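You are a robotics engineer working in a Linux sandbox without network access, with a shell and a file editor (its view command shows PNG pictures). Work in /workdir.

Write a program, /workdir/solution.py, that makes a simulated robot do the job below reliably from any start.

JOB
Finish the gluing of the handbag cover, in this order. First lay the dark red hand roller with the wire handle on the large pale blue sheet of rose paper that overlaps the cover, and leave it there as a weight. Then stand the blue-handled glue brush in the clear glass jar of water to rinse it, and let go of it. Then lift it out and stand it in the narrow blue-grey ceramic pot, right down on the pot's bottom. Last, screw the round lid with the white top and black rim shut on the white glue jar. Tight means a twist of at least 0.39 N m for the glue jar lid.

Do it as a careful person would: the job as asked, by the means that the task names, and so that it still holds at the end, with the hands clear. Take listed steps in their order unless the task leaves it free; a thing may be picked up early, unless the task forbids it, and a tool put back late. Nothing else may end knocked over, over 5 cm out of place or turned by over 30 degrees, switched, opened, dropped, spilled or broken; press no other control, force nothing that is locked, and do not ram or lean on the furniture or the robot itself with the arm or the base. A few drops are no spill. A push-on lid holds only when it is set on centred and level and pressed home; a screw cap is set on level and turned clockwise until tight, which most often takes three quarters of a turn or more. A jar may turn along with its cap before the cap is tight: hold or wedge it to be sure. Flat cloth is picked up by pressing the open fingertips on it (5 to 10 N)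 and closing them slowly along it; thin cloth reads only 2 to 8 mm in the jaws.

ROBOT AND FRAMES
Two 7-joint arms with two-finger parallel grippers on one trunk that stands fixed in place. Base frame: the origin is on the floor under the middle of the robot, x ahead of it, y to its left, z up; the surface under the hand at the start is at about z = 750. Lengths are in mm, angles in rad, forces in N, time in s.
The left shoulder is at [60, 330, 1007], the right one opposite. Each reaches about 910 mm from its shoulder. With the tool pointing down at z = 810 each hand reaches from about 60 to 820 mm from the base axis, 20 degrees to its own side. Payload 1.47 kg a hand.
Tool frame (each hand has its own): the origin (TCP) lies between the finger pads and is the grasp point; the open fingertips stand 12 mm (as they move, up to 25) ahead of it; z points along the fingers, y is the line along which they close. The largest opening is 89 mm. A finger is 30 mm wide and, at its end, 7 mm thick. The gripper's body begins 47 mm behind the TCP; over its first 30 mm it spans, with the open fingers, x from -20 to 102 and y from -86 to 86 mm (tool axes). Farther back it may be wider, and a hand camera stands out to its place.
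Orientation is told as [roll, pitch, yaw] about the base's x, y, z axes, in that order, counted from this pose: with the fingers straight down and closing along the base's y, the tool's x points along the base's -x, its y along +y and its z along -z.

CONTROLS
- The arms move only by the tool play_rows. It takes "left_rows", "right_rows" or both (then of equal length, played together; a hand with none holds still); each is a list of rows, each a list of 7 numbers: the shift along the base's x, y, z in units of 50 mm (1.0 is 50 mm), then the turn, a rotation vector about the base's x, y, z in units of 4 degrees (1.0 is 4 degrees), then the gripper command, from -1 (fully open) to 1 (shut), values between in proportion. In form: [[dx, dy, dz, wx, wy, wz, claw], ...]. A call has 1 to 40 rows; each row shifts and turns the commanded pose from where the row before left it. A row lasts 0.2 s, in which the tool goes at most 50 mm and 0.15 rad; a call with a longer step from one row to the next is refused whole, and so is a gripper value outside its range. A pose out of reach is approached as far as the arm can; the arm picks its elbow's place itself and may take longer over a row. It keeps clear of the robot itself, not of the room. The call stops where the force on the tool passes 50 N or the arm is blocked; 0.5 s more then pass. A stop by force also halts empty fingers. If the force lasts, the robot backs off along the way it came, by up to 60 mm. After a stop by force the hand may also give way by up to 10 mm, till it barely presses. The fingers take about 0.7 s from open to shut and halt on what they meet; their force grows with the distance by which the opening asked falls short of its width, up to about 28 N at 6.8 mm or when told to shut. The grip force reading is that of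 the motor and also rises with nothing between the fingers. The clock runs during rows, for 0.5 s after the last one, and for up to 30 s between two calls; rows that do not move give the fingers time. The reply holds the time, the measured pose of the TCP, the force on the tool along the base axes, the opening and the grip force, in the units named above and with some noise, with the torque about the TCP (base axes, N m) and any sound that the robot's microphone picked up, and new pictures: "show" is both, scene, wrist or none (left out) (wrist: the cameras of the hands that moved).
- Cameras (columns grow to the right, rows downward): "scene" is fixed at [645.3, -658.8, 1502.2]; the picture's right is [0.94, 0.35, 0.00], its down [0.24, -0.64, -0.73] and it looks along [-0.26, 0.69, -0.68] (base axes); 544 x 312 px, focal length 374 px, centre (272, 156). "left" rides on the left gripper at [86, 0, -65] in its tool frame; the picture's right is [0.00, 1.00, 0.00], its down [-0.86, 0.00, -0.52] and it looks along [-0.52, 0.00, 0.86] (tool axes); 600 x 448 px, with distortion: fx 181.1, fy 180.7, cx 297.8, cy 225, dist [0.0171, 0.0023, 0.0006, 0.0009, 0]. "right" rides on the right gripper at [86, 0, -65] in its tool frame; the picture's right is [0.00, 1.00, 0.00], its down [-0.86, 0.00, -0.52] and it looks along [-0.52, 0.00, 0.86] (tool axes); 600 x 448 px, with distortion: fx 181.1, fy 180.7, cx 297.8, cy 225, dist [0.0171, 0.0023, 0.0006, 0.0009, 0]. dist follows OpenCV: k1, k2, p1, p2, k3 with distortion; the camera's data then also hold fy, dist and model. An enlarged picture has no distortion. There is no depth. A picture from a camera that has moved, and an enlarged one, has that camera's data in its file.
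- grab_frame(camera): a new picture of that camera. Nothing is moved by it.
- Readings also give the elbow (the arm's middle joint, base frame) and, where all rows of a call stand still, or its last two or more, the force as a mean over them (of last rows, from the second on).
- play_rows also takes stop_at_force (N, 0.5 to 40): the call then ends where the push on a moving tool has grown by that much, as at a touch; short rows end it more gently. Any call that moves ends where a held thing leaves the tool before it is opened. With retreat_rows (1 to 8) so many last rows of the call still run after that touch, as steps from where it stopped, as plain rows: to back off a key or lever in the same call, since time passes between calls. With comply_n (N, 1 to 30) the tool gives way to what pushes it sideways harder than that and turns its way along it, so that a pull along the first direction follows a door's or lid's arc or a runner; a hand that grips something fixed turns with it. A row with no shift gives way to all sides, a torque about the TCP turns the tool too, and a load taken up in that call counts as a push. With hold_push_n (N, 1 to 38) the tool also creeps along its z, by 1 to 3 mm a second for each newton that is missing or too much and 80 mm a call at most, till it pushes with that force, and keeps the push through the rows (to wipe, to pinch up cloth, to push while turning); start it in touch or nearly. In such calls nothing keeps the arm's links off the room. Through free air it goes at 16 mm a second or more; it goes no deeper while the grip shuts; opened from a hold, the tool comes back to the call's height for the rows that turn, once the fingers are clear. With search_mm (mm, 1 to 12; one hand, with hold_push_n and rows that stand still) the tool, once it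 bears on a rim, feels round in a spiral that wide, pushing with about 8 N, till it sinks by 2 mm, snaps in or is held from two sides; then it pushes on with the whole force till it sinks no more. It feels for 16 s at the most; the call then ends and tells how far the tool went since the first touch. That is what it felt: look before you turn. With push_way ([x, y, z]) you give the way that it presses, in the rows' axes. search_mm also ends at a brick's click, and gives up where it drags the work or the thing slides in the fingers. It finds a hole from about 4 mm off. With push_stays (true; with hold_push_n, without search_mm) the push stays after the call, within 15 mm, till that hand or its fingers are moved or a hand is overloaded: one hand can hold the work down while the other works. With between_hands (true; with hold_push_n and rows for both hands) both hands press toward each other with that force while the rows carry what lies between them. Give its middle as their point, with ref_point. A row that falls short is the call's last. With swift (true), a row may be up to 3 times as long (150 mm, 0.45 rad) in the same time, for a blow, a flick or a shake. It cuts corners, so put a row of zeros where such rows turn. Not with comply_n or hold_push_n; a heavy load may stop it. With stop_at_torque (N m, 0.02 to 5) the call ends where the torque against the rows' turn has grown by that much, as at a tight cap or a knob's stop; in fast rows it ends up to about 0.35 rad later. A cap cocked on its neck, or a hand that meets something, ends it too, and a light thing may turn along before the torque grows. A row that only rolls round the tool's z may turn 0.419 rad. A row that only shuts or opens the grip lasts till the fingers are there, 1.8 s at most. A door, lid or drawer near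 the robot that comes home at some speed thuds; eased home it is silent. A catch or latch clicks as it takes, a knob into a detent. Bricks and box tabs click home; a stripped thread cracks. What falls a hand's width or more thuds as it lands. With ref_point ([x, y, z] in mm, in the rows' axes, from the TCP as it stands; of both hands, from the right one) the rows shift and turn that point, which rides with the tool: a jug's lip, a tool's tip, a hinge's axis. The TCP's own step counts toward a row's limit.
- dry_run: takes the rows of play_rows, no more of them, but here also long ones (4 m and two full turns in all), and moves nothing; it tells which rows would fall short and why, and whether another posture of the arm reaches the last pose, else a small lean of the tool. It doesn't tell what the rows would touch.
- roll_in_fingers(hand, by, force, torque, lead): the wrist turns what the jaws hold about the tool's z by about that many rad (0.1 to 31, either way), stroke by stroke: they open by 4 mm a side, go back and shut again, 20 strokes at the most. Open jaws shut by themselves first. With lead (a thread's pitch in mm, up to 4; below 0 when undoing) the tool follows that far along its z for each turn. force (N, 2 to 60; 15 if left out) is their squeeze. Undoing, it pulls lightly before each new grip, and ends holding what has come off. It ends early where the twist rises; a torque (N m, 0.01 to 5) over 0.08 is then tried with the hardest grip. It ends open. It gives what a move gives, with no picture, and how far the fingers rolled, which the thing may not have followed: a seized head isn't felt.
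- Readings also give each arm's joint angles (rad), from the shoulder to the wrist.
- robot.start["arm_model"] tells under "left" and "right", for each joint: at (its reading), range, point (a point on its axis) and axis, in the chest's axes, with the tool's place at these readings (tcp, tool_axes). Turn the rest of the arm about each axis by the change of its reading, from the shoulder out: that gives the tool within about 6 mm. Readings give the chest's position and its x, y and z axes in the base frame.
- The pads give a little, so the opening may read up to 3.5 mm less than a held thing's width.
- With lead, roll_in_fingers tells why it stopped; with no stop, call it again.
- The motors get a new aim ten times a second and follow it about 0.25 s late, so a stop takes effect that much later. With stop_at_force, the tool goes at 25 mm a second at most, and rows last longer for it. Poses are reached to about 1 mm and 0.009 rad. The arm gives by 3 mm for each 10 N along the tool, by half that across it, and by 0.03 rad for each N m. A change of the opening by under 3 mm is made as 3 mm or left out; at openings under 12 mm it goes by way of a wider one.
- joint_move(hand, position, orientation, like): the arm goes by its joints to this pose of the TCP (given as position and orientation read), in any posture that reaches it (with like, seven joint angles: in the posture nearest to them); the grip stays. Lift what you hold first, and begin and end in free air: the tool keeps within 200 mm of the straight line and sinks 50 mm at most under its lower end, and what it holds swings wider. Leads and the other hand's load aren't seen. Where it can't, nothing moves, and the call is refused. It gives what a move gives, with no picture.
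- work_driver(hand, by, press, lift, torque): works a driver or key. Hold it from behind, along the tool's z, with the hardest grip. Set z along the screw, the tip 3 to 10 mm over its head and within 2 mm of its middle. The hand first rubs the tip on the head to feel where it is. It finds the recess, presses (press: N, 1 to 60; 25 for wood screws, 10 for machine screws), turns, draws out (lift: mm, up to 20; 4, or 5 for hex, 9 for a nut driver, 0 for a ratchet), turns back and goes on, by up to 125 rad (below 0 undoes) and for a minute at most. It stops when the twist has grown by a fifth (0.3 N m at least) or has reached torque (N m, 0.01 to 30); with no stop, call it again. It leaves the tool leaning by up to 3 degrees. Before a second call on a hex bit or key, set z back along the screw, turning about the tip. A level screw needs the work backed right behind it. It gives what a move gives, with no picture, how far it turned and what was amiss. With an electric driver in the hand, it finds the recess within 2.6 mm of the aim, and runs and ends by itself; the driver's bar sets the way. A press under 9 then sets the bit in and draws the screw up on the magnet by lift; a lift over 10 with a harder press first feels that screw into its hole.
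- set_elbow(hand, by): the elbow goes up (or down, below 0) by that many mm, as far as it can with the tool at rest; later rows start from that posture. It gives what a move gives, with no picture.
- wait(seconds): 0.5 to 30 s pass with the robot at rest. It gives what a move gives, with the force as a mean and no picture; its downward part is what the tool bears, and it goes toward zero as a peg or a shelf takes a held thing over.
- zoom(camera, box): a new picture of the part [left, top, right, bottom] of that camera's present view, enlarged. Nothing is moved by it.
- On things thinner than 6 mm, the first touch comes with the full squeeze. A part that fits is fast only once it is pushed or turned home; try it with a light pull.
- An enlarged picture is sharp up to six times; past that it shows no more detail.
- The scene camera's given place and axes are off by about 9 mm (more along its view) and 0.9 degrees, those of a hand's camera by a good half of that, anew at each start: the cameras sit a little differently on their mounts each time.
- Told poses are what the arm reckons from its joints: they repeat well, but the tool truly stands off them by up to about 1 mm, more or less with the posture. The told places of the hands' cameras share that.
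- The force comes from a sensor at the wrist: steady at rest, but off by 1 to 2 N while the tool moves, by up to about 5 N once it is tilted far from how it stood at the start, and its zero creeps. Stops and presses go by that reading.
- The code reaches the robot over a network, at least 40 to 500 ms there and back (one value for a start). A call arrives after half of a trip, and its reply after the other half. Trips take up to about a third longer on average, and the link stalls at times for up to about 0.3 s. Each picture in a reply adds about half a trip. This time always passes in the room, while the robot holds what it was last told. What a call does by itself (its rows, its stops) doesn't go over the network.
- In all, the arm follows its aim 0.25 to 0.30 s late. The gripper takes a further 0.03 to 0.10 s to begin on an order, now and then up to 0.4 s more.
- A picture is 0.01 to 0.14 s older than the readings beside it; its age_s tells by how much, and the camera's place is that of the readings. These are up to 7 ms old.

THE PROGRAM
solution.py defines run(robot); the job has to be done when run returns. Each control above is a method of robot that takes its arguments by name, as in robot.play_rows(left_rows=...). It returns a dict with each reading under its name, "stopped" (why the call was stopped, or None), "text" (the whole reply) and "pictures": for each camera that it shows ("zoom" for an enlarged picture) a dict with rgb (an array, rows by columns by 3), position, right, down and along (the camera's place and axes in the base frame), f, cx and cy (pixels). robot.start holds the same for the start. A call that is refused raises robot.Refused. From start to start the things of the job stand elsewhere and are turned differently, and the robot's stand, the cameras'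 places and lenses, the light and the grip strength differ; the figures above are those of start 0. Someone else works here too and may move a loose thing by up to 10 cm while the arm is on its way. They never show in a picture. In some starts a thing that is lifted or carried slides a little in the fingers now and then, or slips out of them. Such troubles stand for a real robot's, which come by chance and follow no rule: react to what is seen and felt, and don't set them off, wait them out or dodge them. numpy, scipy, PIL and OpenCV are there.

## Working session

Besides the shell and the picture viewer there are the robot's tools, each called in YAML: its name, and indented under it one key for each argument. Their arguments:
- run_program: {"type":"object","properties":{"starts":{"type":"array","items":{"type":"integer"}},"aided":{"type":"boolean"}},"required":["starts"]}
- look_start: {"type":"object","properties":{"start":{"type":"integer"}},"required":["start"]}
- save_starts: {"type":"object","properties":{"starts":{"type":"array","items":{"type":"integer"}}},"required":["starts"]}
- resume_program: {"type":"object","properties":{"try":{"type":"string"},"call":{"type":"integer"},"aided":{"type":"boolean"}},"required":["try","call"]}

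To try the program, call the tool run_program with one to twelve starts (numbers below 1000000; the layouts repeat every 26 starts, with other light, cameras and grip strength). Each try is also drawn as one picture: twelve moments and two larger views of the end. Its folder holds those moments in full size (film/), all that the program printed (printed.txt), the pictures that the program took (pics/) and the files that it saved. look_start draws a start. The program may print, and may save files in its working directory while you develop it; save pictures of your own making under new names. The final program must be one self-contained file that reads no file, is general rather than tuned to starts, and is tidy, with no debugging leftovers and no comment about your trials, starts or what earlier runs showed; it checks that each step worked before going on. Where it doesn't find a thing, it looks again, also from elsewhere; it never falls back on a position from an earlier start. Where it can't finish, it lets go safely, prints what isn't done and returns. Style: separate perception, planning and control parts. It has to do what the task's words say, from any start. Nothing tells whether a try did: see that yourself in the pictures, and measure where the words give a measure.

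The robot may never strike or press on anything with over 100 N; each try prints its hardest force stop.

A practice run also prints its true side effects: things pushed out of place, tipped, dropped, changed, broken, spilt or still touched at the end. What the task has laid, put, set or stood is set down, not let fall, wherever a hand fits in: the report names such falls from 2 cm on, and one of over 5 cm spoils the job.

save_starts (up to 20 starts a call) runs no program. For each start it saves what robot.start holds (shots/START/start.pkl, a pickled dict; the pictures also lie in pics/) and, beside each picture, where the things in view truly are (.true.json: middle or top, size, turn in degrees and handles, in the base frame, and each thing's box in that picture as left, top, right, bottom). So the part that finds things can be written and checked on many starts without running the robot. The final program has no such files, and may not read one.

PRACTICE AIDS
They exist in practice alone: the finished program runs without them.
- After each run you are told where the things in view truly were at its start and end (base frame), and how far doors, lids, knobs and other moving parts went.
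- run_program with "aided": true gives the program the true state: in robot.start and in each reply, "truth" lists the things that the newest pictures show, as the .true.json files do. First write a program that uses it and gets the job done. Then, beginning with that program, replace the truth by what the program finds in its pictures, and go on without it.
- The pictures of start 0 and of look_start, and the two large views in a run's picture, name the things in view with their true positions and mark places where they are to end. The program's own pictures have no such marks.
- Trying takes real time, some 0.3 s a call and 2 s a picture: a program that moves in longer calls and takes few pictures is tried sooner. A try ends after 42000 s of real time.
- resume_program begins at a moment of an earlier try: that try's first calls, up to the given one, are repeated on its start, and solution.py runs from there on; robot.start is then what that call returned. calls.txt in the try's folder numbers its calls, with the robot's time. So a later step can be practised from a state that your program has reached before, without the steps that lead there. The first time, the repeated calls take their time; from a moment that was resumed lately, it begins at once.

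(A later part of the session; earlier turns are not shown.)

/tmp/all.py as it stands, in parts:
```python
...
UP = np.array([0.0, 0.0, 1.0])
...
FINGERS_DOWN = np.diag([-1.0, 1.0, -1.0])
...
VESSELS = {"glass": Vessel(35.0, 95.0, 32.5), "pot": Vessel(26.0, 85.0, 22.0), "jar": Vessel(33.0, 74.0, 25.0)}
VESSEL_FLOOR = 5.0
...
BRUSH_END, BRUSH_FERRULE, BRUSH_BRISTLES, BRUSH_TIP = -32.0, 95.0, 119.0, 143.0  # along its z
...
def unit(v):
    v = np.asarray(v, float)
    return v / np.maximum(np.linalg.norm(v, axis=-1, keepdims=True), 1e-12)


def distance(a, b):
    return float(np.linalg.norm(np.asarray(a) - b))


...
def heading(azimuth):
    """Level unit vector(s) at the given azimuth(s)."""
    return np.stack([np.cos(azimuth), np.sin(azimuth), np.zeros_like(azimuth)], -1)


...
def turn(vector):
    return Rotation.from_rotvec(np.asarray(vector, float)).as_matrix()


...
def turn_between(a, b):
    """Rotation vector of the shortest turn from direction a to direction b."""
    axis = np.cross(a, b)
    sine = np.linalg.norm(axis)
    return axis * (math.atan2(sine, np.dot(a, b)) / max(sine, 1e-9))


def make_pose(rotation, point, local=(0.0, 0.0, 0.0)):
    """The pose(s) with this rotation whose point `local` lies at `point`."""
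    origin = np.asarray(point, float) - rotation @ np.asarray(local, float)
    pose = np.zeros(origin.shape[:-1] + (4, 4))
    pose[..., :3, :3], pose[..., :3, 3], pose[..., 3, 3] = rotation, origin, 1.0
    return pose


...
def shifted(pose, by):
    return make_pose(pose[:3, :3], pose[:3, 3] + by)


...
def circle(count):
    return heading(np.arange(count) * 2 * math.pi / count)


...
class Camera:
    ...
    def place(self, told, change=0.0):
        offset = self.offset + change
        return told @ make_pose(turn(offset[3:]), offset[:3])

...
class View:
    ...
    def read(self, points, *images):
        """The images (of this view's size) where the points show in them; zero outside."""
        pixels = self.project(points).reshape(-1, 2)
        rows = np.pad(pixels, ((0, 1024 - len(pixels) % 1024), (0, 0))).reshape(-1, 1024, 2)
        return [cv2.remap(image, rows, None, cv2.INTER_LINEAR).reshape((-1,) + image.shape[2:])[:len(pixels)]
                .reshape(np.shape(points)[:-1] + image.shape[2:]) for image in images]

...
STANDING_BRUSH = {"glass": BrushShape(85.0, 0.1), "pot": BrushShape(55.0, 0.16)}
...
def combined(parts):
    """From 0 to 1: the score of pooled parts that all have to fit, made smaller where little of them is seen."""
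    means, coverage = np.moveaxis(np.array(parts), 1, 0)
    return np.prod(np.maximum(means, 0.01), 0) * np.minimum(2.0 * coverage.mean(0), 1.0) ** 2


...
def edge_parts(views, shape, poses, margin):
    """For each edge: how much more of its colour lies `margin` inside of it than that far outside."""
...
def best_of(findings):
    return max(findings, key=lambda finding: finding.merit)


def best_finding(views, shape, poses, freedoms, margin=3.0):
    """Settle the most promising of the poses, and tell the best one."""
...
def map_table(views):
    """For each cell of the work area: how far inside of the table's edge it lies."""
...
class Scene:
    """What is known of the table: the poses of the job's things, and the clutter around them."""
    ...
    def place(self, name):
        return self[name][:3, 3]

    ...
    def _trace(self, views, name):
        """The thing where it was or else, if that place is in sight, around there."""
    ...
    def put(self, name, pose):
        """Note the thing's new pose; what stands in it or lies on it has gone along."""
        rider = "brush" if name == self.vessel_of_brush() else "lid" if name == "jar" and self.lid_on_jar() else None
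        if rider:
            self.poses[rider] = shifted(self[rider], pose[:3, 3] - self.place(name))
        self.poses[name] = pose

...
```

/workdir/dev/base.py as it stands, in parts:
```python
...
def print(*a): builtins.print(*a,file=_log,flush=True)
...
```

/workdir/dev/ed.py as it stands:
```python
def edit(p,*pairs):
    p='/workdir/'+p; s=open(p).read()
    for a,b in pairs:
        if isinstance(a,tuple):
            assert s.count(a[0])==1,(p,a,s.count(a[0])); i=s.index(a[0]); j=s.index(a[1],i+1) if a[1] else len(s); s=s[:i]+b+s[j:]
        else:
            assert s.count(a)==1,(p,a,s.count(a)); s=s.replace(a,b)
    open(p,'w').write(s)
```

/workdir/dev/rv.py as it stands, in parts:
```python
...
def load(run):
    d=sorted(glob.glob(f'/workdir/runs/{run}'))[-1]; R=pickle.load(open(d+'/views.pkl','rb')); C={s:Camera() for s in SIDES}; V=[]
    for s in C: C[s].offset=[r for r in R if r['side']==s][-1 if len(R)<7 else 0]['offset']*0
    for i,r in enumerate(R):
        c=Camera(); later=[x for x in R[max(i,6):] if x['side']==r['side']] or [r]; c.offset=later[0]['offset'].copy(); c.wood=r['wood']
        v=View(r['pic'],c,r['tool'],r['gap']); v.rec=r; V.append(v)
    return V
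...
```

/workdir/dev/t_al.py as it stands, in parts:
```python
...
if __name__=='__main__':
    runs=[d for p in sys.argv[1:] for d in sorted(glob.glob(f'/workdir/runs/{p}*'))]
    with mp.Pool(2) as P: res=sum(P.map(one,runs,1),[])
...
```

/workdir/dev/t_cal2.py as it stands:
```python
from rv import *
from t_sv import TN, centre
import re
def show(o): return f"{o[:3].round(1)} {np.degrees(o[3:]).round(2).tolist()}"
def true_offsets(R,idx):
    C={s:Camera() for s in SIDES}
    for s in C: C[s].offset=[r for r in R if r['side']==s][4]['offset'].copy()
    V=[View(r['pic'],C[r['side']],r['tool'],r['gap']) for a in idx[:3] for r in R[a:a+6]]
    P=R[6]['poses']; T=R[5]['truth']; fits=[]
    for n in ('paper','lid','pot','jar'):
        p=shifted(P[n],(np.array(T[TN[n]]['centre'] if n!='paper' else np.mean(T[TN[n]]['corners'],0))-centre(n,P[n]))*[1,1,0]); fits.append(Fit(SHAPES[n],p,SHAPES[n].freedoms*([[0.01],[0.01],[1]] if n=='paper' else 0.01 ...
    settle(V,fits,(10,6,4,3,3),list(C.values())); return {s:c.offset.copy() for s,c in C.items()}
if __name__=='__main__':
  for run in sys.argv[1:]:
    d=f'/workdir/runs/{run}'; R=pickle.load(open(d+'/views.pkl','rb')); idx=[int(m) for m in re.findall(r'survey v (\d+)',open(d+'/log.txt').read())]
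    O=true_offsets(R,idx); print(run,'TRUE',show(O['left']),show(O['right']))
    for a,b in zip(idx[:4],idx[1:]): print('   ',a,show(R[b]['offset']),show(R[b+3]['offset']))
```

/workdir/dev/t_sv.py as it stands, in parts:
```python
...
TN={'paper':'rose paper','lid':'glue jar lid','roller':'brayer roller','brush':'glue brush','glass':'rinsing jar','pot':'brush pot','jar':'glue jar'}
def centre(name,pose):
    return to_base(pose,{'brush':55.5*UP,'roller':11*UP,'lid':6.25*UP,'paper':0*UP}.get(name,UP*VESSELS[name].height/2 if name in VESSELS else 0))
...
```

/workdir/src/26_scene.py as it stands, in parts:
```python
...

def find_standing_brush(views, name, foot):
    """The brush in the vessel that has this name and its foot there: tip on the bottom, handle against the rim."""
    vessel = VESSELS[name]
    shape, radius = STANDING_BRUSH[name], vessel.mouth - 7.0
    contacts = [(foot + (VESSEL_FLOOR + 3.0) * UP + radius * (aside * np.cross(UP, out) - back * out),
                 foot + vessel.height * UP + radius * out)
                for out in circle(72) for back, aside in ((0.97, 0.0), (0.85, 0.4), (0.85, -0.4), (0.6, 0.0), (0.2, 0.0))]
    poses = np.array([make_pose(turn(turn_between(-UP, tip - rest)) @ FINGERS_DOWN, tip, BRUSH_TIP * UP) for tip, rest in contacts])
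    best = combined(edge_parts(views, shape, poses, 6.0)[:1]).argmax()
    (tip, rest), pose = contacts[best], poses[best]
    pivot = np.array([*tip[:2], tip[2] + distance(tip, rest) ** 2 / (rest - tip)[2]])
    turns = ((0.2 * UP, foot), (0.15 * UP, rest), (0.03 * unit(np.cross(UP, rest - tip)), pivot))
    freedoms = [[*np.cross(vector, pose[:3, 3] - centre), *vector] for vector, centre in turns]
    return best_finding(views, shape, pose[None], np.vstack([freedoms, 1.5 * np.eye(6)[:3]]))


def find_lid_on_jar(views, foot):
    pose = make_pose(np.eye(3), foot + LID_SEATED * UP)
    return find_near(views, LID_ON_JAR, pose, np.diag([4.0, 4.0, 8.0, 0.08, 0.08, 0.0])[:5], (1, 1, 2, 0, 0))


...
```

View /workdir/v/rv.png

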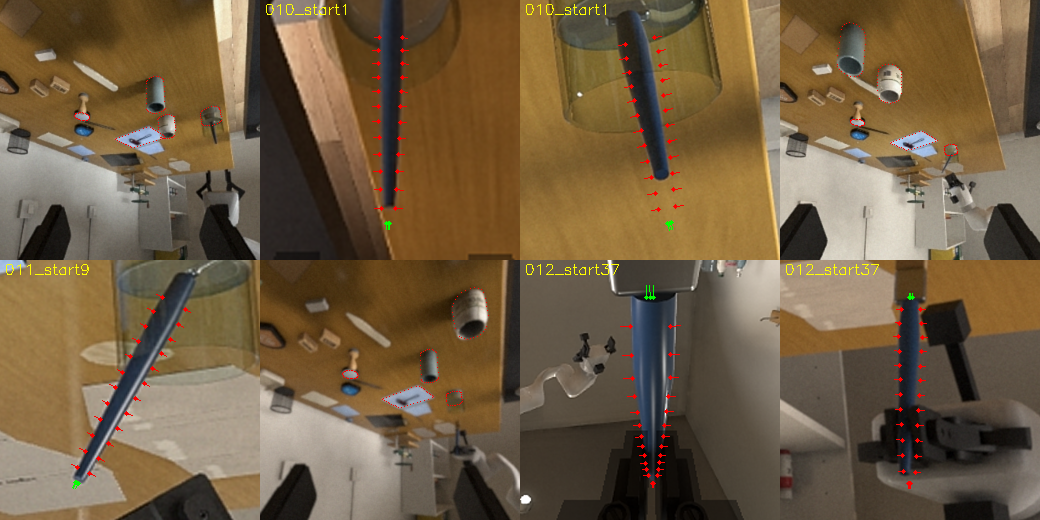

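```bash
cd /workdir/dev; python - <<'E'
from ed import edit
edit('src/26_scene.py',
(('def find_standing_brush','def find_lid_on_jar'),'''def find_standing_brush(views, name, foot):
    """The brush in the vessel that has this name and its foot there: tip on the bottom, handle against the rim."""
    vessel, shape = VESSELS[name], STANDING_BRUSH[name]
    radius, findings = vessel.mouth - 7.0, []
    for back, aside in ((0.97, 0.0), (0.85, 0.4), (0.85, -0.4), (0.6, 0.0), (0.2, 0.0)):
        tips = foot + (VESSEL_FLOOR + 3.0) * UP + radius * (aside * np.cross(UP, circle(72)) - back * circle(72))
        rests = foot + vessel.height * UP + radius * circle(72)
        poses = make_pose(turn([turn_between(-UP, way) for way in tips - rests]) @ FINGERS_DOWN, tips, BRUSH_TIP * UP)
        best = combined(edge_parts(views, shape, poses, 6.0)[:1]).argmax()
        tip, rest, pose = tips[best], rests[best], poses[best]
        pivot = np.array([*tip[:2], tip[2] + distance(tip, rest) ** 2 / (rest - tip)[2]])
        turns = ((0.2 * UP, foot), (0.15 * UP, rest), (0.03 * unit(np.cross(UP, rest - tip)), pivot))
        freedoms = [[*np.cross(vector, pose[:3, 3] - centre), *vector] for vector, centre in turns]
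        findings.append(best_finding(views, shape, pose[None], np.vstack([freedoms, 1.5 * np.eye(6)[:3]])))
    return best_of(findings)


'''))
E
export OMP_NUM_THREADS=1; python t_al.py 010 011 012 | grep -A2 "review brush";  time python t_sv.py 012 2>&1 | grep -E "^[a-z]"
```

```text
review brush 1 1 ang [0.14, 0.14, 0.14]
    err [1. 1.] ['1(011/9:36)'] merit 3.1 ['3.1(011/9:36)']
    err [5.4 5.4] ['5(011/9:36)'] merit 0.2 ['0.2(011/9:36)']
review brush 2 91 ang [0.19, 0.43, 0.86]
    err [1.8 3.5] ['7(012/36:32)', '7(011/11:17)', '5(010/2:29)'] merit 6.0 ['1.3(012/33:41)', '1.3(012/34:41)', '1.7(012/36:32)']
    err [1.8 3.5] ['8(011/11:17)', '5(010/2:29)', '5(012/53:23)'] merit 6.1 ['1.4(012/34:41)', '1.5(012/33:41)', '1.6(011/28:29)']
brush        n18 merit med 2.2 low 1.66(012/37:10) 1.75(012/37:0) | err med 1.1 4.43(012/37:66) 4.04(012/37:0) | false 0.79(012/32:0) 0.35(012/31:0)
brush_glass  n7 merit med 4.3 low 2.87(012/32:26) 2.92(012/53:26) | err med 1.5 2.90(012/32:26) 2.64(012/33:26) | false 1.43(012/32:26) 0.58(012/30:26)
brush_pot    n15 merit med 3.6 low 2.06(012/37:149) 2.41(012/53:57) | err med 3.3 6.02(012/37:149) 4.61(012/31:57) | false 0.33(012/32:46) 0.29(012/53:57)
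glass        n40 merit med 3.9 low 1.67(012/36:26) 1.75(012/32:26) | err med 1.5 2.89(012/37:66) 2.61(012/32:26) | false 0.93(012/31:26) 0.91(012/31:0)
jar          n40 merit med 2.1 low 1.25(012/37:149) 1.45(012/32:59) | err med 1.1 4.99(012/37:149) 4.88(012/37:10) | false 0.76(012/32:46) 0.74(012/33:10)
lid          n32 merit med 1.8 low 1.71(012/37:38) 1.74(012/33:26) | err med 1.5 5.13(012/37:0) 4.88(012/37:10) | false 0.46(012/31:10) 0.44(012/33:26)
lid_on       n8 merit med 2.3 low 1.25(012/37:149) 1.45(012/32:59) | err med 2.4 4.43(012/37:149) 3.15(012/36:57) | false 0.49(012/31:57) 0.41(012/33:57)
nolid        n32 merit med nan low nan(012/30:0) nan(012/30:10) | err med nan nan(012/30:0) nan(012/30:10) | false 0.08(012/53:10) 0.07(012/53:26)
paper        n40 merit med 1.6 low 1.49(012/53:44) 1.52(012/36:26) | err med 1.2 3.65(012/30:10) 3.42(012/30:26) | false 0.81(012/30:57) 0.78(012/31:57)
pot          n40 merit med 2.5 low 2.11(012/36:57) 2.11(012/33:26) | err med 1.6 3.80(012/36:44) 3.56(012/36:26) | false 0.93(012/37:38) 0.93(012/37:10)
roller       n40 merit med 3.8 low 1.88(012/32:0) 2.97(012/37:0) | err med 1.9 3.34(012/30:10) 3.33(012/30:57) | false 0.06(012/37:38) 0.04(012/31:26)
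real	2m21.895s
user	4m26.857s
sys	0m10.906s
```

```bash
cd /workdir/dev; cat > t_nb.py <<'E'
# neighbour review in the working hand's views: false alarms, and detection of simulated moves
from t_cal2 import *
import multiprocessing as mp
def one(d):
    run=os.path.basename(d); V=load(run); log=open(d+'/log.txt').read(); out=[]; inland=map_table(V[:6]); rng=np.random.default_rng(0)
    for i in sorted({int(i) for i in re.findall(r'review \w+ v \[(\d+)',log)})[:22]:
        v=V[i]; T=v.rec['truth']
        if v.focal[0]>200: continue
        for name in VESSELS:
            P=v.rec['poses']
            if name not in P or distance(centre(name,P[name]),T[TN[name]]['centre'])>8 or any(l and l[0]==name for l in v.rec['loads'].values()): continue
            for size in (0,rng.uniform(30,100)):
                S=Scene(); S.inland=inland; S.poses=dict(P); S.put(name,shifted(P[name],size*heading(rng.uniform(0,7)))); b=S.place(name)
                f=S._trace([v],name); out.append((name,size>0,distance(f.pose[:3,3],b),f.merit,distance(v.tool[:2,3],b[:2]),distance(f.pose[:3,3],P[name][:3,3]),f'{run[:3]}/{run[9:]}:{i}'))
    return out
if __name__=='__main__':
    runs=[d for p in sys.argv[1:] for d in sorted(glob.glob(f'/workdir/runs/{p}*'))]
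    with mp.Pool(2) as P: res=sum(P.map(one,runs,1),[])
    for n in VESSELS:
        for lim in (220,2000):
            A=[r for r in res if r[0]==n and not r[1] and r[4]<lim]; F=[r for r in A if r[2]>20 and r[3]>1]
            B=[r for r in res if r[0]==n and r[1] and r[4]<lim]
            print(n,lim,len(A),'false',len(F),[(round(r[2]),round(r[3],1),round(r[4]),r[6]) for r in sorted(F,key=lambda r:-r[3])[:4]],'detected',sum(r[2]>20 and r[3]>1.3 for r in B),'of',len(B))
E
export OMP_NUM_THREADS=1; python t_nb.py 010 011 012 | sed 's/np.float64//g'
```

```text
glass 220 136 false 0 [] detected 40 of 148
glass 2000 408 false 0 [] detected 60 of 408
pot 220 117 false 0 [] detected 70 of 128
pot 2000 417 false 0 [] detected 111 of 417
jar 220 152 false 0 [] detected 47 of 139
jar 2000 354 false 0 [] detected 69 of 354
```

```bash
cd /workdir; ls; wc -l src/*; cat dev/build.sh
```

```text
dev
pics
runs
shots
solution.py
src
start0
tab.py
v
   29 src/00_head.py
  216 src/10_geometry.py
  123 src/20_views.py
  164 src/22_shapes.py
  164 src/24_fitting.py
  181 src/26_scene.py
   99 src/30_kinematics.py
  150 src/32_routes.py
  276 src/34_plans.py
  175 src/40_control.py
  303 src/50_job.py
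 1880 total
#!/bin/bash
# build.sh [final]
cd /workdir; python - "$1" <<'PY'
import glob,sys
parts=[open(f).read().strip('\n') for f in sorted(glob.glob('src/*.py'))]
s='\n\n\n'.join(parts)+'\n'
if sys.argv[1]!='final': s+=open('dev/tap.py').read()
open('solution.py','w').write(s); compile(s,'solution.py','exec'); print(len(s.splitlines()),'lines')
PY
```

```bash
cd /workdir; cat src/50_job.py
```

```text
# =============================================================================
# The job
# =============================================================================

class Job:
    """Does the steps in their order, each after a look over the table; after a setback it takes the step up anew."""

    ATTEMPTS = 6
    STILL = 12.0  # a thing that is farther than this from where it was taken to be calls for a new plan

    def __init__(self, robot):
        link = Link(robot)
        self.hands = {side: Hand(link, side) for side in SIDES}
        self.cameras = {side: Camera() for side in SIDES}
        self.scene = Scene()
        self.planner = Planner(self.scene, lambda: {side: hand.stance for side, hand in self.hands.items()})
        self.surveys = 0
        self.jar_home = None  # where the jar was first taken
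        self.lid_tight = False

    def do(self):
        steps = {
            "lay the roller on the rose paper": self.lay_roller,
            "stand the brush in the glass of water": lambda: self.stand_brush("glass"),
            "stand the brush in the pot": lambda: self.stand_brush("pot"),
            "screw the lid tight on the glue jar": self.close_jar,
            "check that everything is still in place": self.check_all,
        }
        for index, step in enumerate(steps.values()):
            if not self.attempt(step):
                print("Not done: " + "; ".join(list(steps)[index:]) + ".")
                return
        print("The job is done.")

    def attempt(self, step):
        for _ in range(self.ATTEMPTS):
            try:
                self.survey()
                step()
                return True
            except Setback as setback:
                print(f"Setback: {setback}.")
                self.free_hands()
        return False

    # Looking

    def view(self, hand):
        return View(hand.picture(), self.cameras[hand.side], hand.pose, hand.gap)

    def close_up(self, hand, point):
        """An enlarged view of the point and what is round it, if the hand's camera has that in sight."""
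        whole = View(hand.picture(), self.cameras[hand.side].for_one_posture(), hand.pose, hand.gap)
        self.scene.align(whole)
        centre, size = whole.project(point), np.array(whole.rgb.shape[1::-1])
        half = size * max(1 / 12, 130.0 * whole.focal[1] / distance(whole.eye, point) / size[1])
        if np.any(centre < half) or np.any(centre + half > size):
            return whole
        return View(hand.enlargement([*(centre - half), *(centre + half)]), whole.camera, whole.tool, whole.gap)

    def survey(self):
        """Look over the whole table with both hands, from other places each time."""
        views = []
        for hand in self.hands.values():
            self.park(hand)
        for hand in self.hands.values():
            for pose in survey_poses(hand.side, self.surveys):
                self.travel(hand, pose)
                views.append(self.view(hand))
            self.park(hand)
        self.surveys += 1
        known = self.scene.poses
        self.scene.survey(views)
        for name in Scene.ORDER:
            if name in known and name not in self.scene.poses:
                self.look_again(name, known[name])

    def look_again(self, name, pose):
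        """Look closely at the place where a thing was that the survey has missed."""
        self.scene.poses[name] = pose
        spot = to_base(pose, SHAPES[name].anchor)
        if all(self.scene.review([self.close_up(hand, spot)], name) is None for hand in self.hands.values()):
            del self.scene.poses[name]

    def views_of(self, hand, name):
        """The hand's own view; for the brush off the table, which needs depth, also that of the other hand."""
        views = [self.view(hand)]
        if name == "brush" and (hand.load or self.scene.vessel_of_brush()):
            brush = hand.load_pose if hand.load else self.scene["brush"]
            views.append(self.close_up(self.hands[other_side(hand.side)], to_base(brush, 50.0 * UP)))
        return views

    def review(self, hand, name, views=None):
        """Look at the thing, if need be also with the other hand; how far it is from where it was taken to be."""
        moved = self.scene.review(views or self.views_of(hand, name), name)
        if moved is None:
            moved = self.scene.review([self.close_up(self.hands[other_side(hand.side)], self.scene.place(name))], name)
        if moved is None:
            raise Setback(f"the {name} is not where it was")
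        return moved

    def review_load(self, hand, views):
        """See how the load lies in the fingers now."""
        name = hand.load.name
        finding = find_held(views, name, hand.pose, hand.load_pose)
        if finding.merit > 1.0:
            hand.load = Load(name, np.linalg.inv(hand.pose) @ finding.pose)

    # Moving the empty hand

    def travel(self, hand, pose):
        for joints in hand.chain.postures(pose):
            with suppress(Setback):
                return hand.jump(pose, joints)
        raise Setback(f"the {hand.side} arm did not get through")

    def park(self, hand):
        if pose_distance(hand.pose, parking_pose(hand.side)) > 15.0:
            self.travel(hand, parking_pose(hand.side))

    def withdraw(self, hand, back, *spared):
        """Leave for travel height, at first along `back`."""
        if hand.pose[2, 3] < TRAVEL_HEIGHT - 10.0:
            hand.move(way_out(self.planner.room(hand.side, *spared), hand.stance, back))

    def free_hands(self):
        """Bring back what the hands hold, let go of it, and get them out of the way."""
        for hand in sorted(self.hands.values(), key=lambda hand: -hand.pose[2, 3]):
            with suppress(Setback):
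                if hand.load:
                    hand.feel(hand.trail[::-1])
            with suppress(Setback):
                hand.let_go()
                self.withdraw(hand, -hand.pose[:3, 2] if hand.pose[2, 3] > TABLE + 100.0 else UP)
                self.park(hand)

    # Taking and carrying

    def approach(self, hand, name, grip):
        """Come near, looking at the thing on the way; the grip's pose then, or None if the thing has been moved."""
        relative = np.linalg.inv(self.scene[name]) @ grip.pose
        for length in (FAR, NEAR):
            hand.move([shifted(self.scene[name] @ relative, length * grip.back)])
            if self.review(hand, name) > self.STILL:
                return None
        return self.scene[name] @ relative

    def take(self, name, plan):
        """Grasp the thing in the way that `plan()` chooses; the hand that has it."""
        for _ in range(3):
            grip, route = plan()
            hand = self.hands[grip.side]
            hand.jump(route.path[0], route.joints)
            hand.set_opening(grip.opening)
            pose = self.approach(hand, name, grip)
            if pose is not None:
                self.close_in(hand, name, pose)
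                hand.grasp(name, self.scene[name])
                return hand
            self.withdraw(hand, grip.back)
            self.park(hand)
        raise Setback(f"the {name} does not stay in one place")

    def close_in(self, hand, name, pose):
        """Bring the open fingers round the thing; for a flat one, they first feel for the table."""
        rise = CLEAR_OF_TABLE + finger_depth(pose[:3, :3], WIDTHS[name]) - finger_depth(pose[:3, :3], hand.gap)
        if pose[2, 3] - finger_depth(pose[:3, :3], WIDTHS[name]) > TABLE + CLEAR_OF_TABLE + 1.0 or name == "jar":
            if hand.feel([pose]) and pose_distance(hand.pose, pose) > 6.0:
                raise Setback(f"the fingers have met something on their way to the {name}")
            return
        hand.feel([shifted(pose, (4.0 - rise) * UP)], further=9.0)
        if hand.height_over(pose) + rise > 3.5:
            raise Setback(f"the fingers have met something on their way to the {name}")
        hand.move([shifted(pose, (hand.height_over(pose) + rise) * UP)])

    def carry(self, hand, goals, target):
        """Bring the load over the target, following that if it is moved; the pose in which the load belongs."""
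        for _ in range(4):
            goal, route = self.planner.deliver(hand.side, hand.load, goals())
            before = self.scene.place(target)
            hand.move(route.path[:-1])
            views = self.views_of(hand, hand.load.name)
            if hand.load.name in HELD_SHAPES:
                self.review_load(hand, views)
            if self.review(hand, target, views[:1]) < self.STILL:
                return shifted(goal.pose, self.scene.place(target) - before)
        raise Setback(f"the {target} does not stay in one place")

    def set_down(self, hand, pose, force=Hand.TOUCH):
        """Lower the load to the pose until it bears on something; how far above the pose it has stopped."""
        tool = pose @ np.linalg.inv(hand.load.pose)
        hand.move([shifted(tool, max(hand.height_over(tool), 4.0) * UP)])
        hand.feel([shifted(tool, 4.0 * UP)], further=12.0, force=force)
        return hand.height_over(tool)

    def leave(self, hand, back):
        """Let go of the load where it is, and draw back."""
        name = hand.load.name
        self.scene.put(name, hand.load_pose)
        hand.move([shifted(hand.pose, UP)])
        hand.let_go()
        self.withdraw(hand, back, name)

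    # The steps

    def lay_roller(self):
        if self.scene.roller_on_paper():
            return
        hand = self.take("roller", self.planner.take_roller)
        pose = self.carry(hand, self.planner.roller_goals, "paper")
        if self.set_down(hand, pose) > 5.0 and self.set_down(hand, pose, force=10.0) > 12.0:
            raise Setback("the roller does not come down on the paper")
        self.leave(hand, UP)
        self.review(hand, "roller")
        self.park(hand)
        if not self.scene.roller_on_paper():
            raise Setback("the roller does not lie on the paper")

    def stand_brush(self, vessel):
        source = self.scene.vessel_of_brush()
        if source == vessel:
            return
        hand = self.take("brush", lambda: self.planner.take_brush(vessel))
        if source:
            hand.move(self.planner.brush_out(hand.pose, hand.load, source))
        for _ in range(3):
            pose = self.carry(hand, lambda: self.planner.brush_goals(vessel), vessel)
            hovering = hand.pose
            if self.set_down(hand, pose) < 10.0:
                break
            hand.move([shifted(hand.pose, -hand.height_over(hovering) * UP)])
        else:
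            raise Setback(f"the brush does not get down into the {vessel}")
        self.leave(hand, -hand.pose[:3, 2])
        self.review(hand, "brush")
        self.park(hand)
        if self.scene.vessel_of_brush() != vessel:
            raise Setback(f"the brush does not stand in the {vessel}")

    def move_jar(self, hand, pose):
        if pose_distance(hand.load_pose, pose) > 2 * self.STILL:
            _, route = self.planner.deliver(hand.side, hand.load, self.planner.jar_goals(pose))
            hand.move(route.path[:-1])
            self.set_down(hand, pose)
            self.scene.put("jar", make_pose(np.eye(3), raised(hand.load_pose[:3, 3])))

    def hold_jar(self):
        """One hand takes hold of the jar, and moves it if the other could not work on it there; also its former pose."""
        workplaces = []

        def plan():
            workplaces.append(self.planner.workplace())
            return self.planner.take_jar(workplaces[-1])

        hand = self.take("jar", plan)
        if self.jar_home is None:
            self.jar_home = self.scene.place("jar")
        home = make_pose(hand.load_pose[:3, :3], self.jar_home)
        self.move_jar(hand, workplaces[-1].pose)
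        self.review(hand, "jar")
        return hand, home

    def seat_lid(self, holder):
        """The other hand sets the lid level on the jar's neck; that hand."""
        goal, = self.planner.lid_goals(holder.side)
        seat = shifted(goal.pose, (LID_SEATED - LID_HOVERING) * UP)
        hand = self.take("lid", lambda: self.planner.take_lid(holder.side))
        for attempt in range(3):
            if attempt or not self.scene.lid_on_jar():
                hand.move([goal.pose @ np.linalg.inv(hand.load.pose)] if attempt
                          else self.planner.deliver(hand.side, hand.load, [goal])[1].path)
                self.review_load(hand, [self.view(hand), self.view(holder)])
            self.set_down(hand, seat)
            hand.search_seat()
            if hand.load_pose[2, 3] - seat[2, 3] < 3.5:
                return hand
        raise Setback("the lid does not find the jar's neck")

    def close_jar(self):
        if self.lid_tight:
            return
        holder, home = self.hold_jar()
        turner = self.seat_lid(holder)
        lid = turner.load_pose
        Screwing(turner, lid, turner_pose(lid[:3, 3], tool_azimuth(holder.pose) + STROKE, LID_HALF_ON)).tighten()
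        self.lid_tight = True
        self.scene.put("lid", lid)
        turner.let_go()
        self.withdraw(turner, -turner.pose[:3, 2], "jar", "lid")
        self.park(turner)
        self.move_jar(holder, home)
        self.leave(holder, UP)
        self.park(holder)

    def check_all(self):
        self.lay_roller()
        self.stand_brush("pot")
        if not self.scene.lid_on_jar():
            raise Setback("the lid is not to be seen on the jar")


def run(robot):
    Job(robot).do()
```

```bash
cd /workdir; cat src/26_scene.py
```

```text
def witnesses(views, points, colour):
    """How many views see each point, and how many of these see bare ground there, without the colour."""
    maps = [view.read(points, cv2.dilate(view.colours[colour], np.ones((2, 2))), view.unhidden) for view in views]
    filled, seen = np.moveaxis(np.array(maps), 1, 0)
    return (seen > 0.99).sum(0), ((seen > 0.99) & (filled < 0.4)).sum(0)


def map_table(views):
    """For each cell of the work area: how far inside of the table's edge it lies."""
    seen, bare = witnesses(views, table_grid(), "not wood")
    wooden = ndimage.binary_opening((bare > 0.6 * seen), iterations=2).astype(np.uint8)
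    if wooden.mean() < 0.1:
        raise Setback("the table is not to be seen")
    table = cv2.fillConvexPoly(np.zeros_like(wooden), cv2.convexHull(cv2.findNonZero(wooden)), 1)
    return ndimage.distance_transform_edt(table) * CELL


def map_clutter(views, area, things):
    """For a stack of cells over each one of the table: how far it is from whatever stands there besides the things."""
    grid, standing = table_grid(), area.copy()
    for name, pose in things.items():
        standing &= thing_distance(name, pose, grid + 6.0 * UP) > 9.0
    heights = np.zeros(standing.shape)
    for level in np.arange(3.0, 160.0, CELL):
        if not standing.any():
            break
        seen, bare = witnesses(views, grid[standing] + level * UP, "clutter")
        standing[standing] = (seen > 0) & (bare == 0)
        heights[standing] = level + CELL / 2
    return (ndimage.distance_transform_edt(np.arange(0.0, 220.0, CELL) >= heights[..., None]) * CELL).astype(np.float32)


def find_standing_brush(views, name, foot):
    """The brush in the vessel that has this name and its foot there: tip on the bottom, handle against the rim."""
    vessel, shape = VESSELS[name], STANDING_BRUSH[name]
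    radius, findings = vessel.mouth - 7.0, []
    for back, aside in ((0.97, 0.0), (0.85, 0.4), (0.85, -0.4), (0.6, 0.0), (0.2, 0.0)):
        tips = foot + (VESSEL_FLOOR + 3.0) * UP + radius * (aside * np.cross(UP, circle(72)) - back * circle(72))
        rests = foot + vessel.height * UP + radius * circle(72)
        poses = make_pose(turn([turn_between(-UP, way) for way in tips - rests]) @ FINGERS_DOWN, tips, BRUSH_TIP * UP)
        best = combined(edge_parts(views, shape, poses, 6.0)[:1]).argmax()
        tip, rest, pose = tips[best], rests[best], poses[best]
        pivot = np.array([*tip[:2], tip[2] + distance(tip, rest) ** 2 / (rest - tip)[2]])
        turns = ((0.2 * UP, foot), (0.15 * UP, rest), (0.03 * unit(np.cross(UP, rest - tip)), pivot))
        freedoms = [[*np.cross(vector, pose[:3, 3] - centre), *vector] for vector, centre in turns]
        findings.append(best_finding(views, shape, pose[None], np.vstack([freedoms, 1.5 * np.eye(6)[:3]])))
    return best_of(findings)


def find_lid_on_jar(views, foot):
    pose = make_pose(np.eye(3), foot + LID_SEATED * UP)
    return find_near(views, LID_ON_JAR, pose, np.diag([4.0, 4.0, 8.0, 0.08, 0.08, 0.0])[:5], (1, 1, 2, 0, 0))


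def find_held(views, name, tool, pose):
    """A thing in the fingers. It can have slid along the pads and turned about the line between them."""
    x, y, z = tool[:3, :3].T
    nil = np.zeros(3)
    if name == "brush":
        shifts = [20.0 * pose[:3, 2], 6.0 * pose[:3, 0], 2.0 * y]
        turns, counts = [0.5 * y, 0.02 * pose[:3, 0]], (4, 1, 0, 12, 0)
    else:
        shifts, turns, counts = [9.0 * x, 6.0 * z, 2.0 * y], [0.3 * y], (3, 2, 0, 3)
    freedoms = np.array([[*shift, *nil] for shift in shifts] + [[*nil, *vector] for vector in turns])
    unmoved = best_finding(views, HELD_SHAPES[name], pose[None], 0.1 * freedoms)
    slid = find_near(views, HELD_SHAPES[name], pose, freedoms, counts)
    return slid if slid.merit > 1.3 * unmoved.merit else unmoved


class Scene:
    """What is known of the table: the poses of the job's things, and the clutter around them."""

    ORDER = ("paper", "glass", "pot", "jar", "roller", "brush", "lid")

    def __init__(self):
        self.poses = {}
        self.inland = self.clutter = None

    def __getitem__(self, name):
        if name not in self.poses:
            raise Setback(f"the {name} is not to be seen")
        return self.poses[name]

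    def place(self, name):
        return self[name][:3, 3]

    @property
    def area(self):
        """The cells of the table on which a thing can be."""
        return self.inland > 10.0

    def survey(self, views):
        """Take everything in anew."""
        self.inland, self.poses = map_table(views), {}
        calibrate(views, self.area)
        for name in self.ORDER:
            finding = self._search(views, name)
            if finding.merit > 1.0:
                self.poses[name] = finding.pose
        self.clutter = map_clutter(views, self.area, self.poses)

    def align(self, view):
        """Fit the view's camera to the things that stand on the table."""
        fits = [Fit(SHAPES[name], pose, 0.05 * SHAPES[name].freedoms) for name, pose in self.poses.items()
                if name not in ("roller", "brush") and pose[2, 3] < TABLE + 10.0]
        if fits:
            settle([view], fits, (20, 12, 8, 5), [view.camera])

    def _search(self, views, name):
        findings = [find_on_table(views, SHAPES[name], self.area)]
        if name == "brush":
            findings += [find_standing_brush(views, vessel, self.place(vessel)) for vessel in STANDING_BRUSH if vessel in self.poses]
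        if name == "jar":
            findings.append(find_on_table(views, CLOSED_JAR, self.area))
        if name == "lid" and "jar" in self.poses:
            findings.append(find_lid_on_jar(views, self.place("jar")))
        return best_of(findings)

    def _trace(self, views, name):
        """The thing where it was or else, if that place is in sight, around there."""
        vessel = self.vessel_of_brush()
        if name == "brush" and vessel:
            self.review(views, vessel)
            return find_standing_brush(views, vessel, self.place(vessel))
        if name == "lid" and self.lid_on_jar():
            return find_lid_on_jar(views, self.place("jar"))
        shape = SHADED_LID if name == "lid" else CLOSED_JAR if name == "jar" and self.lid_on_jar() else SHAPES[name]
        finding, spot = best_finding(views, shape, self[name][None], shape.freedoms), to_base(self[name], shape.anchor)
        if finding.merit < 1.2 and any(view.sees(spot) for view in views):
            around = find_on_table(views, shape, self.area & (np.linalg.norm(table_grid() - spot, axis=-1) < 125.0))
            if around.merit > max(1.0, 1.8 * finding.merit):
                return around
        return finding

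    def review(self, views, name):
        """Look for a thing that was seen before. How far it has moved; None if it is not seen."""
        before, finding = self.place(name), self._trace(views, name)
        if finding.merit < 0.6:
            return None
        self.put(name, finding.pose)
        return distance(self.place(name), before)

    def put(self, name, pose):
        """Note the thing's new pose; what stands in it or lies on it has gone along."""
        rider = "brush" if name == self.vessel_of_brush() else "lid" if name == "jar" and self.lid_on_jar() else None
        if rider:
            self.poses[rider] = shifted(self[rider], pose[:3, 3] - self.place(name))
        self.poses[name] = pose

    def clutter_distance(self, points):
        cells = (points - [*WORK_AREA[0], TABLE]) / CELL
        within = np.clip(cells, 0, np.array(self.clutter.shape) - 1)
        nearest = ndimage.map_coordinates(self.clutter, np.moveaxis(within, -1, 0), order=1)
        return nearest + np.linalg.norm(cells - within, axis=-1) * CELL - CELL / 2

    def has_room_for_jar(self, spot):
        """Whether the spot is bare table, well away from the edge and from everything else."""
        cell = (spot[:2, None] - np.reshape(WORK_AREA[0], (2, 1))) / CELL
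        gaps = [thing_distance(name, pose, spot + 5.0 * UP) for name, pose in self.poses.items() if name != "jar"]
        return (ndimage.map_coordinates(self.inland, cell, order=1)[0] > 60.0
                and min(self.clutter_distance(spot[None])[0], *gaps) > 50.0
                and np.any(np.abs(to_local(self["paper"], spot)[:2]) > PAPER_SIZE / 2 + 40.0))

    def roller_on_paper(self):
        ends = to_local(self["paper"], to_base(self["roller"], [(0, -35, 0), (0, 35, 0), (-70, 0, 0)]))
        return bool(np.all(np.abs(ends[:, :2]) < PAPER_SIZE / 2))

    def vessel_of_brush(self):
        """The name of the vessel on whose bottom the brush stands, if any."""
        for name in ("glass", "pot"):
            if name in self.poses and "brush" in self.poses and self["brush"][2, 2] < -0.7:
                tip = to_base(self["brush"], BRUSH_TIP * UP) - self.place(name)
                if np.linalg.norm(tip[:2]) < VESSELS[name].radius + 6.0 and tip[2] < VESSEL_FLOOR + 14.0:
                    return name
        return None

    def lid_on_jar(self):
        return ("lid" in self.poses and "jar" in self.poses
                and distance(self.place("lid"), self.place("jar") + LID_SEATED * UP) < 15.0)
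```

```bash
cd /workdir; cat src/00_head.py src/40_control.py
```

```text
"""Finish the gluing of the handbag cover.

The roller is laid on the rose paper, the brush is rinsed in the glass and stood
in the pot, and the lid is screwed onto the glue jar while the other hand holds it.

Parts: shapes and geometry, perception, planning, control, and the job itself.
Lengths are in mm, angles in rad, forces in N, torques in N m; poses are 4 x 4
matrices in the base frame.
"""
import itertools
import math
from collections import namedtuple
from contextlib import suppress
from functools import cache, cached_property

import cv2
import numpy as np
from scipy import ndimage
from scipy.linalg import block_diag
from scipy.spatial.distance import cdist
from scipy.spatial.transform import Rotation

deg = math.radians


class Setback(Exception):
    """A step did not go as planned; it can be tried again after a new look."""


# =============================================================================
# Control
# =============================================================================

class Link:
    """The robot, and the newest readings that it gave."""

    def __init__(self, robot):
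        self.robot = robot
        self.readings = robot.start

    def call(self, name, **arguments):
        plain = {key: np.asarray(value).tolist() for key, value in arguments.items()}
        try:
            reply = getattr(self.robot, name)(**plain)
        except self.robot.Refused as refusal:
            raise Setback(f"the robot refused a call: {refusal}") from None
        if name not in ("grab_frame", "zoom"):
            self.readings = reply
        return reply


class Hand:
    """One arm with its gripper and its camera."""

    BRISK, STEADY, SLOW, CREEP = (40.0, 0.14), (24.0, 0.10), (5.0, 0.04), (1.5, 0.02)  # per row
    TOUCH, PUSH = 3.5, 5.0

    def __init__(self, link, side):
        self.link, self.side = link, side
        self.chain = Chain(link.robot.start, side)
        self.opening = min(self.gap + 0.3, OPEN)
        self.load = None
        self.trail = []  # the poses through which the load has come

    def _reading(self, name):
        return np.array(self.link.readings[f"{self.side}_{name}"])

    @property
    def pose(self):
        rotation = Rotation.from_euler("xyz", self._reading("orientation")).as_matrix() @ FINGERS_DOWN
        return make_pose(rotation, self._reading("position"))

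    @property
    def gap(self):
        return float(self._reading("finger_gap"))

    @property
    def stance(self):
        return Stance(self.chain, self.pose, self._reading("joint angles"), self.gap)

    @property
    def load_pose(self):
        return self.pose @ self.load.pose

    def height_over(self, pose):
        return self.pose[2, 3] - pose[2, 3]

    def _row(self, shift=(0.0, 0.0, 0.0), vector=(0.0, 0.0, 0.0)):
        return [*np.divide(shift, 50.0), *np.divide(vector, deg(4)), 1.0 - 2.0 * self.opening / OPEN]

    def _play(self, rows, **options):
        """Play the rows; whether they were stopped. It is a setback if the load is lost on the way."""
        for first in range(0, len(rows), 40):
            stopped = self.link.call("play_rows", **{f"{self.side}_rows": rows[first:first + 40]}, **options)["stopped"]
            if self.load and not self.holds(self.load.name):
                name, self.load = self.load.name, None
                raise Setback(f"the {name} has slipped out of the fingers")
            if stopped:
                return True
        return False

    def _follow(self, poses, **options):
        steps = zip([self.pose, *poses], poses)
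        stopped = self._play([self._row(b[:3, 3] - a[:3, 3], turn_vector(b[:3, :3] @ a[:3, :3].T)) for a, b in steps], **options)
        self.trail += poses[:1 + np.argmin([pose_distance(pose, self.pose) for pose in poses])]
        return stopped

    def move(self, path):
        """Follow the path through free air."""
        stopped = self._follow(densify([self.pose, *path], *(self.STEADY if self.load else self.BRISK)))
        if not stopped and pose_distance(self.pose, path[-1]) > 3.0:
            stopped = self._follow(densify([self.pose, path[-1]], *self.SLOW))
        if stopped or pose_distance(self.pose, path[-1]) > 8.0:
            raise Setback(f"the {self.side} arm did not get through")

    def feel(self, path, further=0.0, force=TOUCH):
        """Follow the path slowly, and then creep `further` down, but stop at a touch; whether there was one."""
        poses = densify([self.pose, *path], *self.SLOW)
        if further:
            poses += interpolate(poses[-1], shifted(poses[-1], -further * UP), *self.CREEP)
        return self._follow(poses, stop_at_force=force)

    def jump(self, pose, joints):
        """Go to a pose high over the table by the joints, into the given posture."""
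        angles = Rotation.from_matrix(pose[:3, :3] @ FINGERS_DOWN).as_euler("xyz")
        self.link.call("joint_move", hand=self.side, position=pose[:3, 3], orientation=angles, like=joints)
        if pose_distance(self.pose, pose) > 15.0:
            raise Setback(f"the {self.side} arm did not get through")

    def set_opening(self, opening):
        self.opening = opening
        self._play([self._row()] * 3)

    def holds(self, name):
        return abs(self.gap - WIDTHS[name]) < 4.5

    def grasp(self, name, pose):
        """Shut the fingers on the thing that is in this pose."""
        self.set_opening(0.0)
        if not self.holds(name):
            raise Setback(f"the fingers have missed the {name}")
        self.load, self.trail = Load(name, held_pose(name, pose, self.pose)), [self.pose]

    def let_go(self):
        """Open the fingers just clear of what they hold."""
        self.load = None
        self.set_opening(min(self.gap + 24.0, OPEN))

    def search_seat(self):
        """Feel round under a light push until the load sinks into its seat."""
        self._play([self._row()] * 3, hold_push_n=8.0, search_mm=4.0, push_way=-UP)

    def twist(self, point, angle, **options):
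        """Turn clockwise about the upright through the point, pushing down lightly; whether that was stopped."""
        count = math.ceil(angle / deg(3))
        return self._play([self._row(vector=-UP * angle / count)] * count + [self._row()], hold_push_n=self.PUSH,
                          push_way=-UP, ref_point=point - self.pose[:3, 3], **options)

    def torque_about(self, point):
        """The torque on the tool about the upright through the point."""
        lever = (self.pose[:3, 3] - point) / 1000.0
        return (self._reading("wrist_torque") + np.cross(lever, self._reading("contact_force")))[2]

    def picture(self):
        return self.link.call("grab_frame", camera=self.side)["pictures"][self.side]

    def enlargement(self, box):
        return self.link.call("zoom", camera=self.side, box=np.round(box).astype(int))["pictures"]["zoom"]


class Screwing:
    """A hand turns the lid that sits on the jar's neck, stroke by stroke, until it is tight."""

    SNUG, ENOUGH, AIM = 0.13, 0.45, 0.54  # N m; 0.39 count as tight
    COARSE, FINE = deg(12.5), deg(2)

    def __init__(self, hand, lid, grip):
        """`lid` is the lid's pose, and `grip` the hand's at the start of each stroke."""
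        self.hand, self.lid, self.grip = hand, lid, grip
        self.snug = False

    def tighten(self):
        """Two strokes running have to show the twist, so that it cannot come from a hand meeting something."""
        twists = [0.0]
        while min(twists[-2:]) < self.ENOUGH:
            if len(twists) > 16:
                raise Setback("the lid does not get tight")
            twists.append(self._stroke())

    def _stroke(self):
        """Take a new grip and turn, in small steps once the lid is snug; the highest twist."""
        hand, axis = self.hand, self.lid[:3, 3]
        hand.let_go()
        hand.move([self.grip])
        slack = hand.torque_about(axis)
        hand.grasp("lid", self.lid)
        left, twists = 2 * STROKE, [0.0] * 4
        while left > deg(0.5) and twists[-1] < self.AIM and not self.ENOUGH < twists[-4] > twists[-1] - 0.02:
            step = min(left, self.FINE if self.snug else self.COARSE)
            stopped = hand.twist(axis, step, stop_at_torque=self.AIM if self.snug else 0.3)
            twists.append(hand.torque_about(axis) - slack)
            self.snug = self.snug or stopped or twists[-1] > self.SNUG
            left -= step
        return max(twists)
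```

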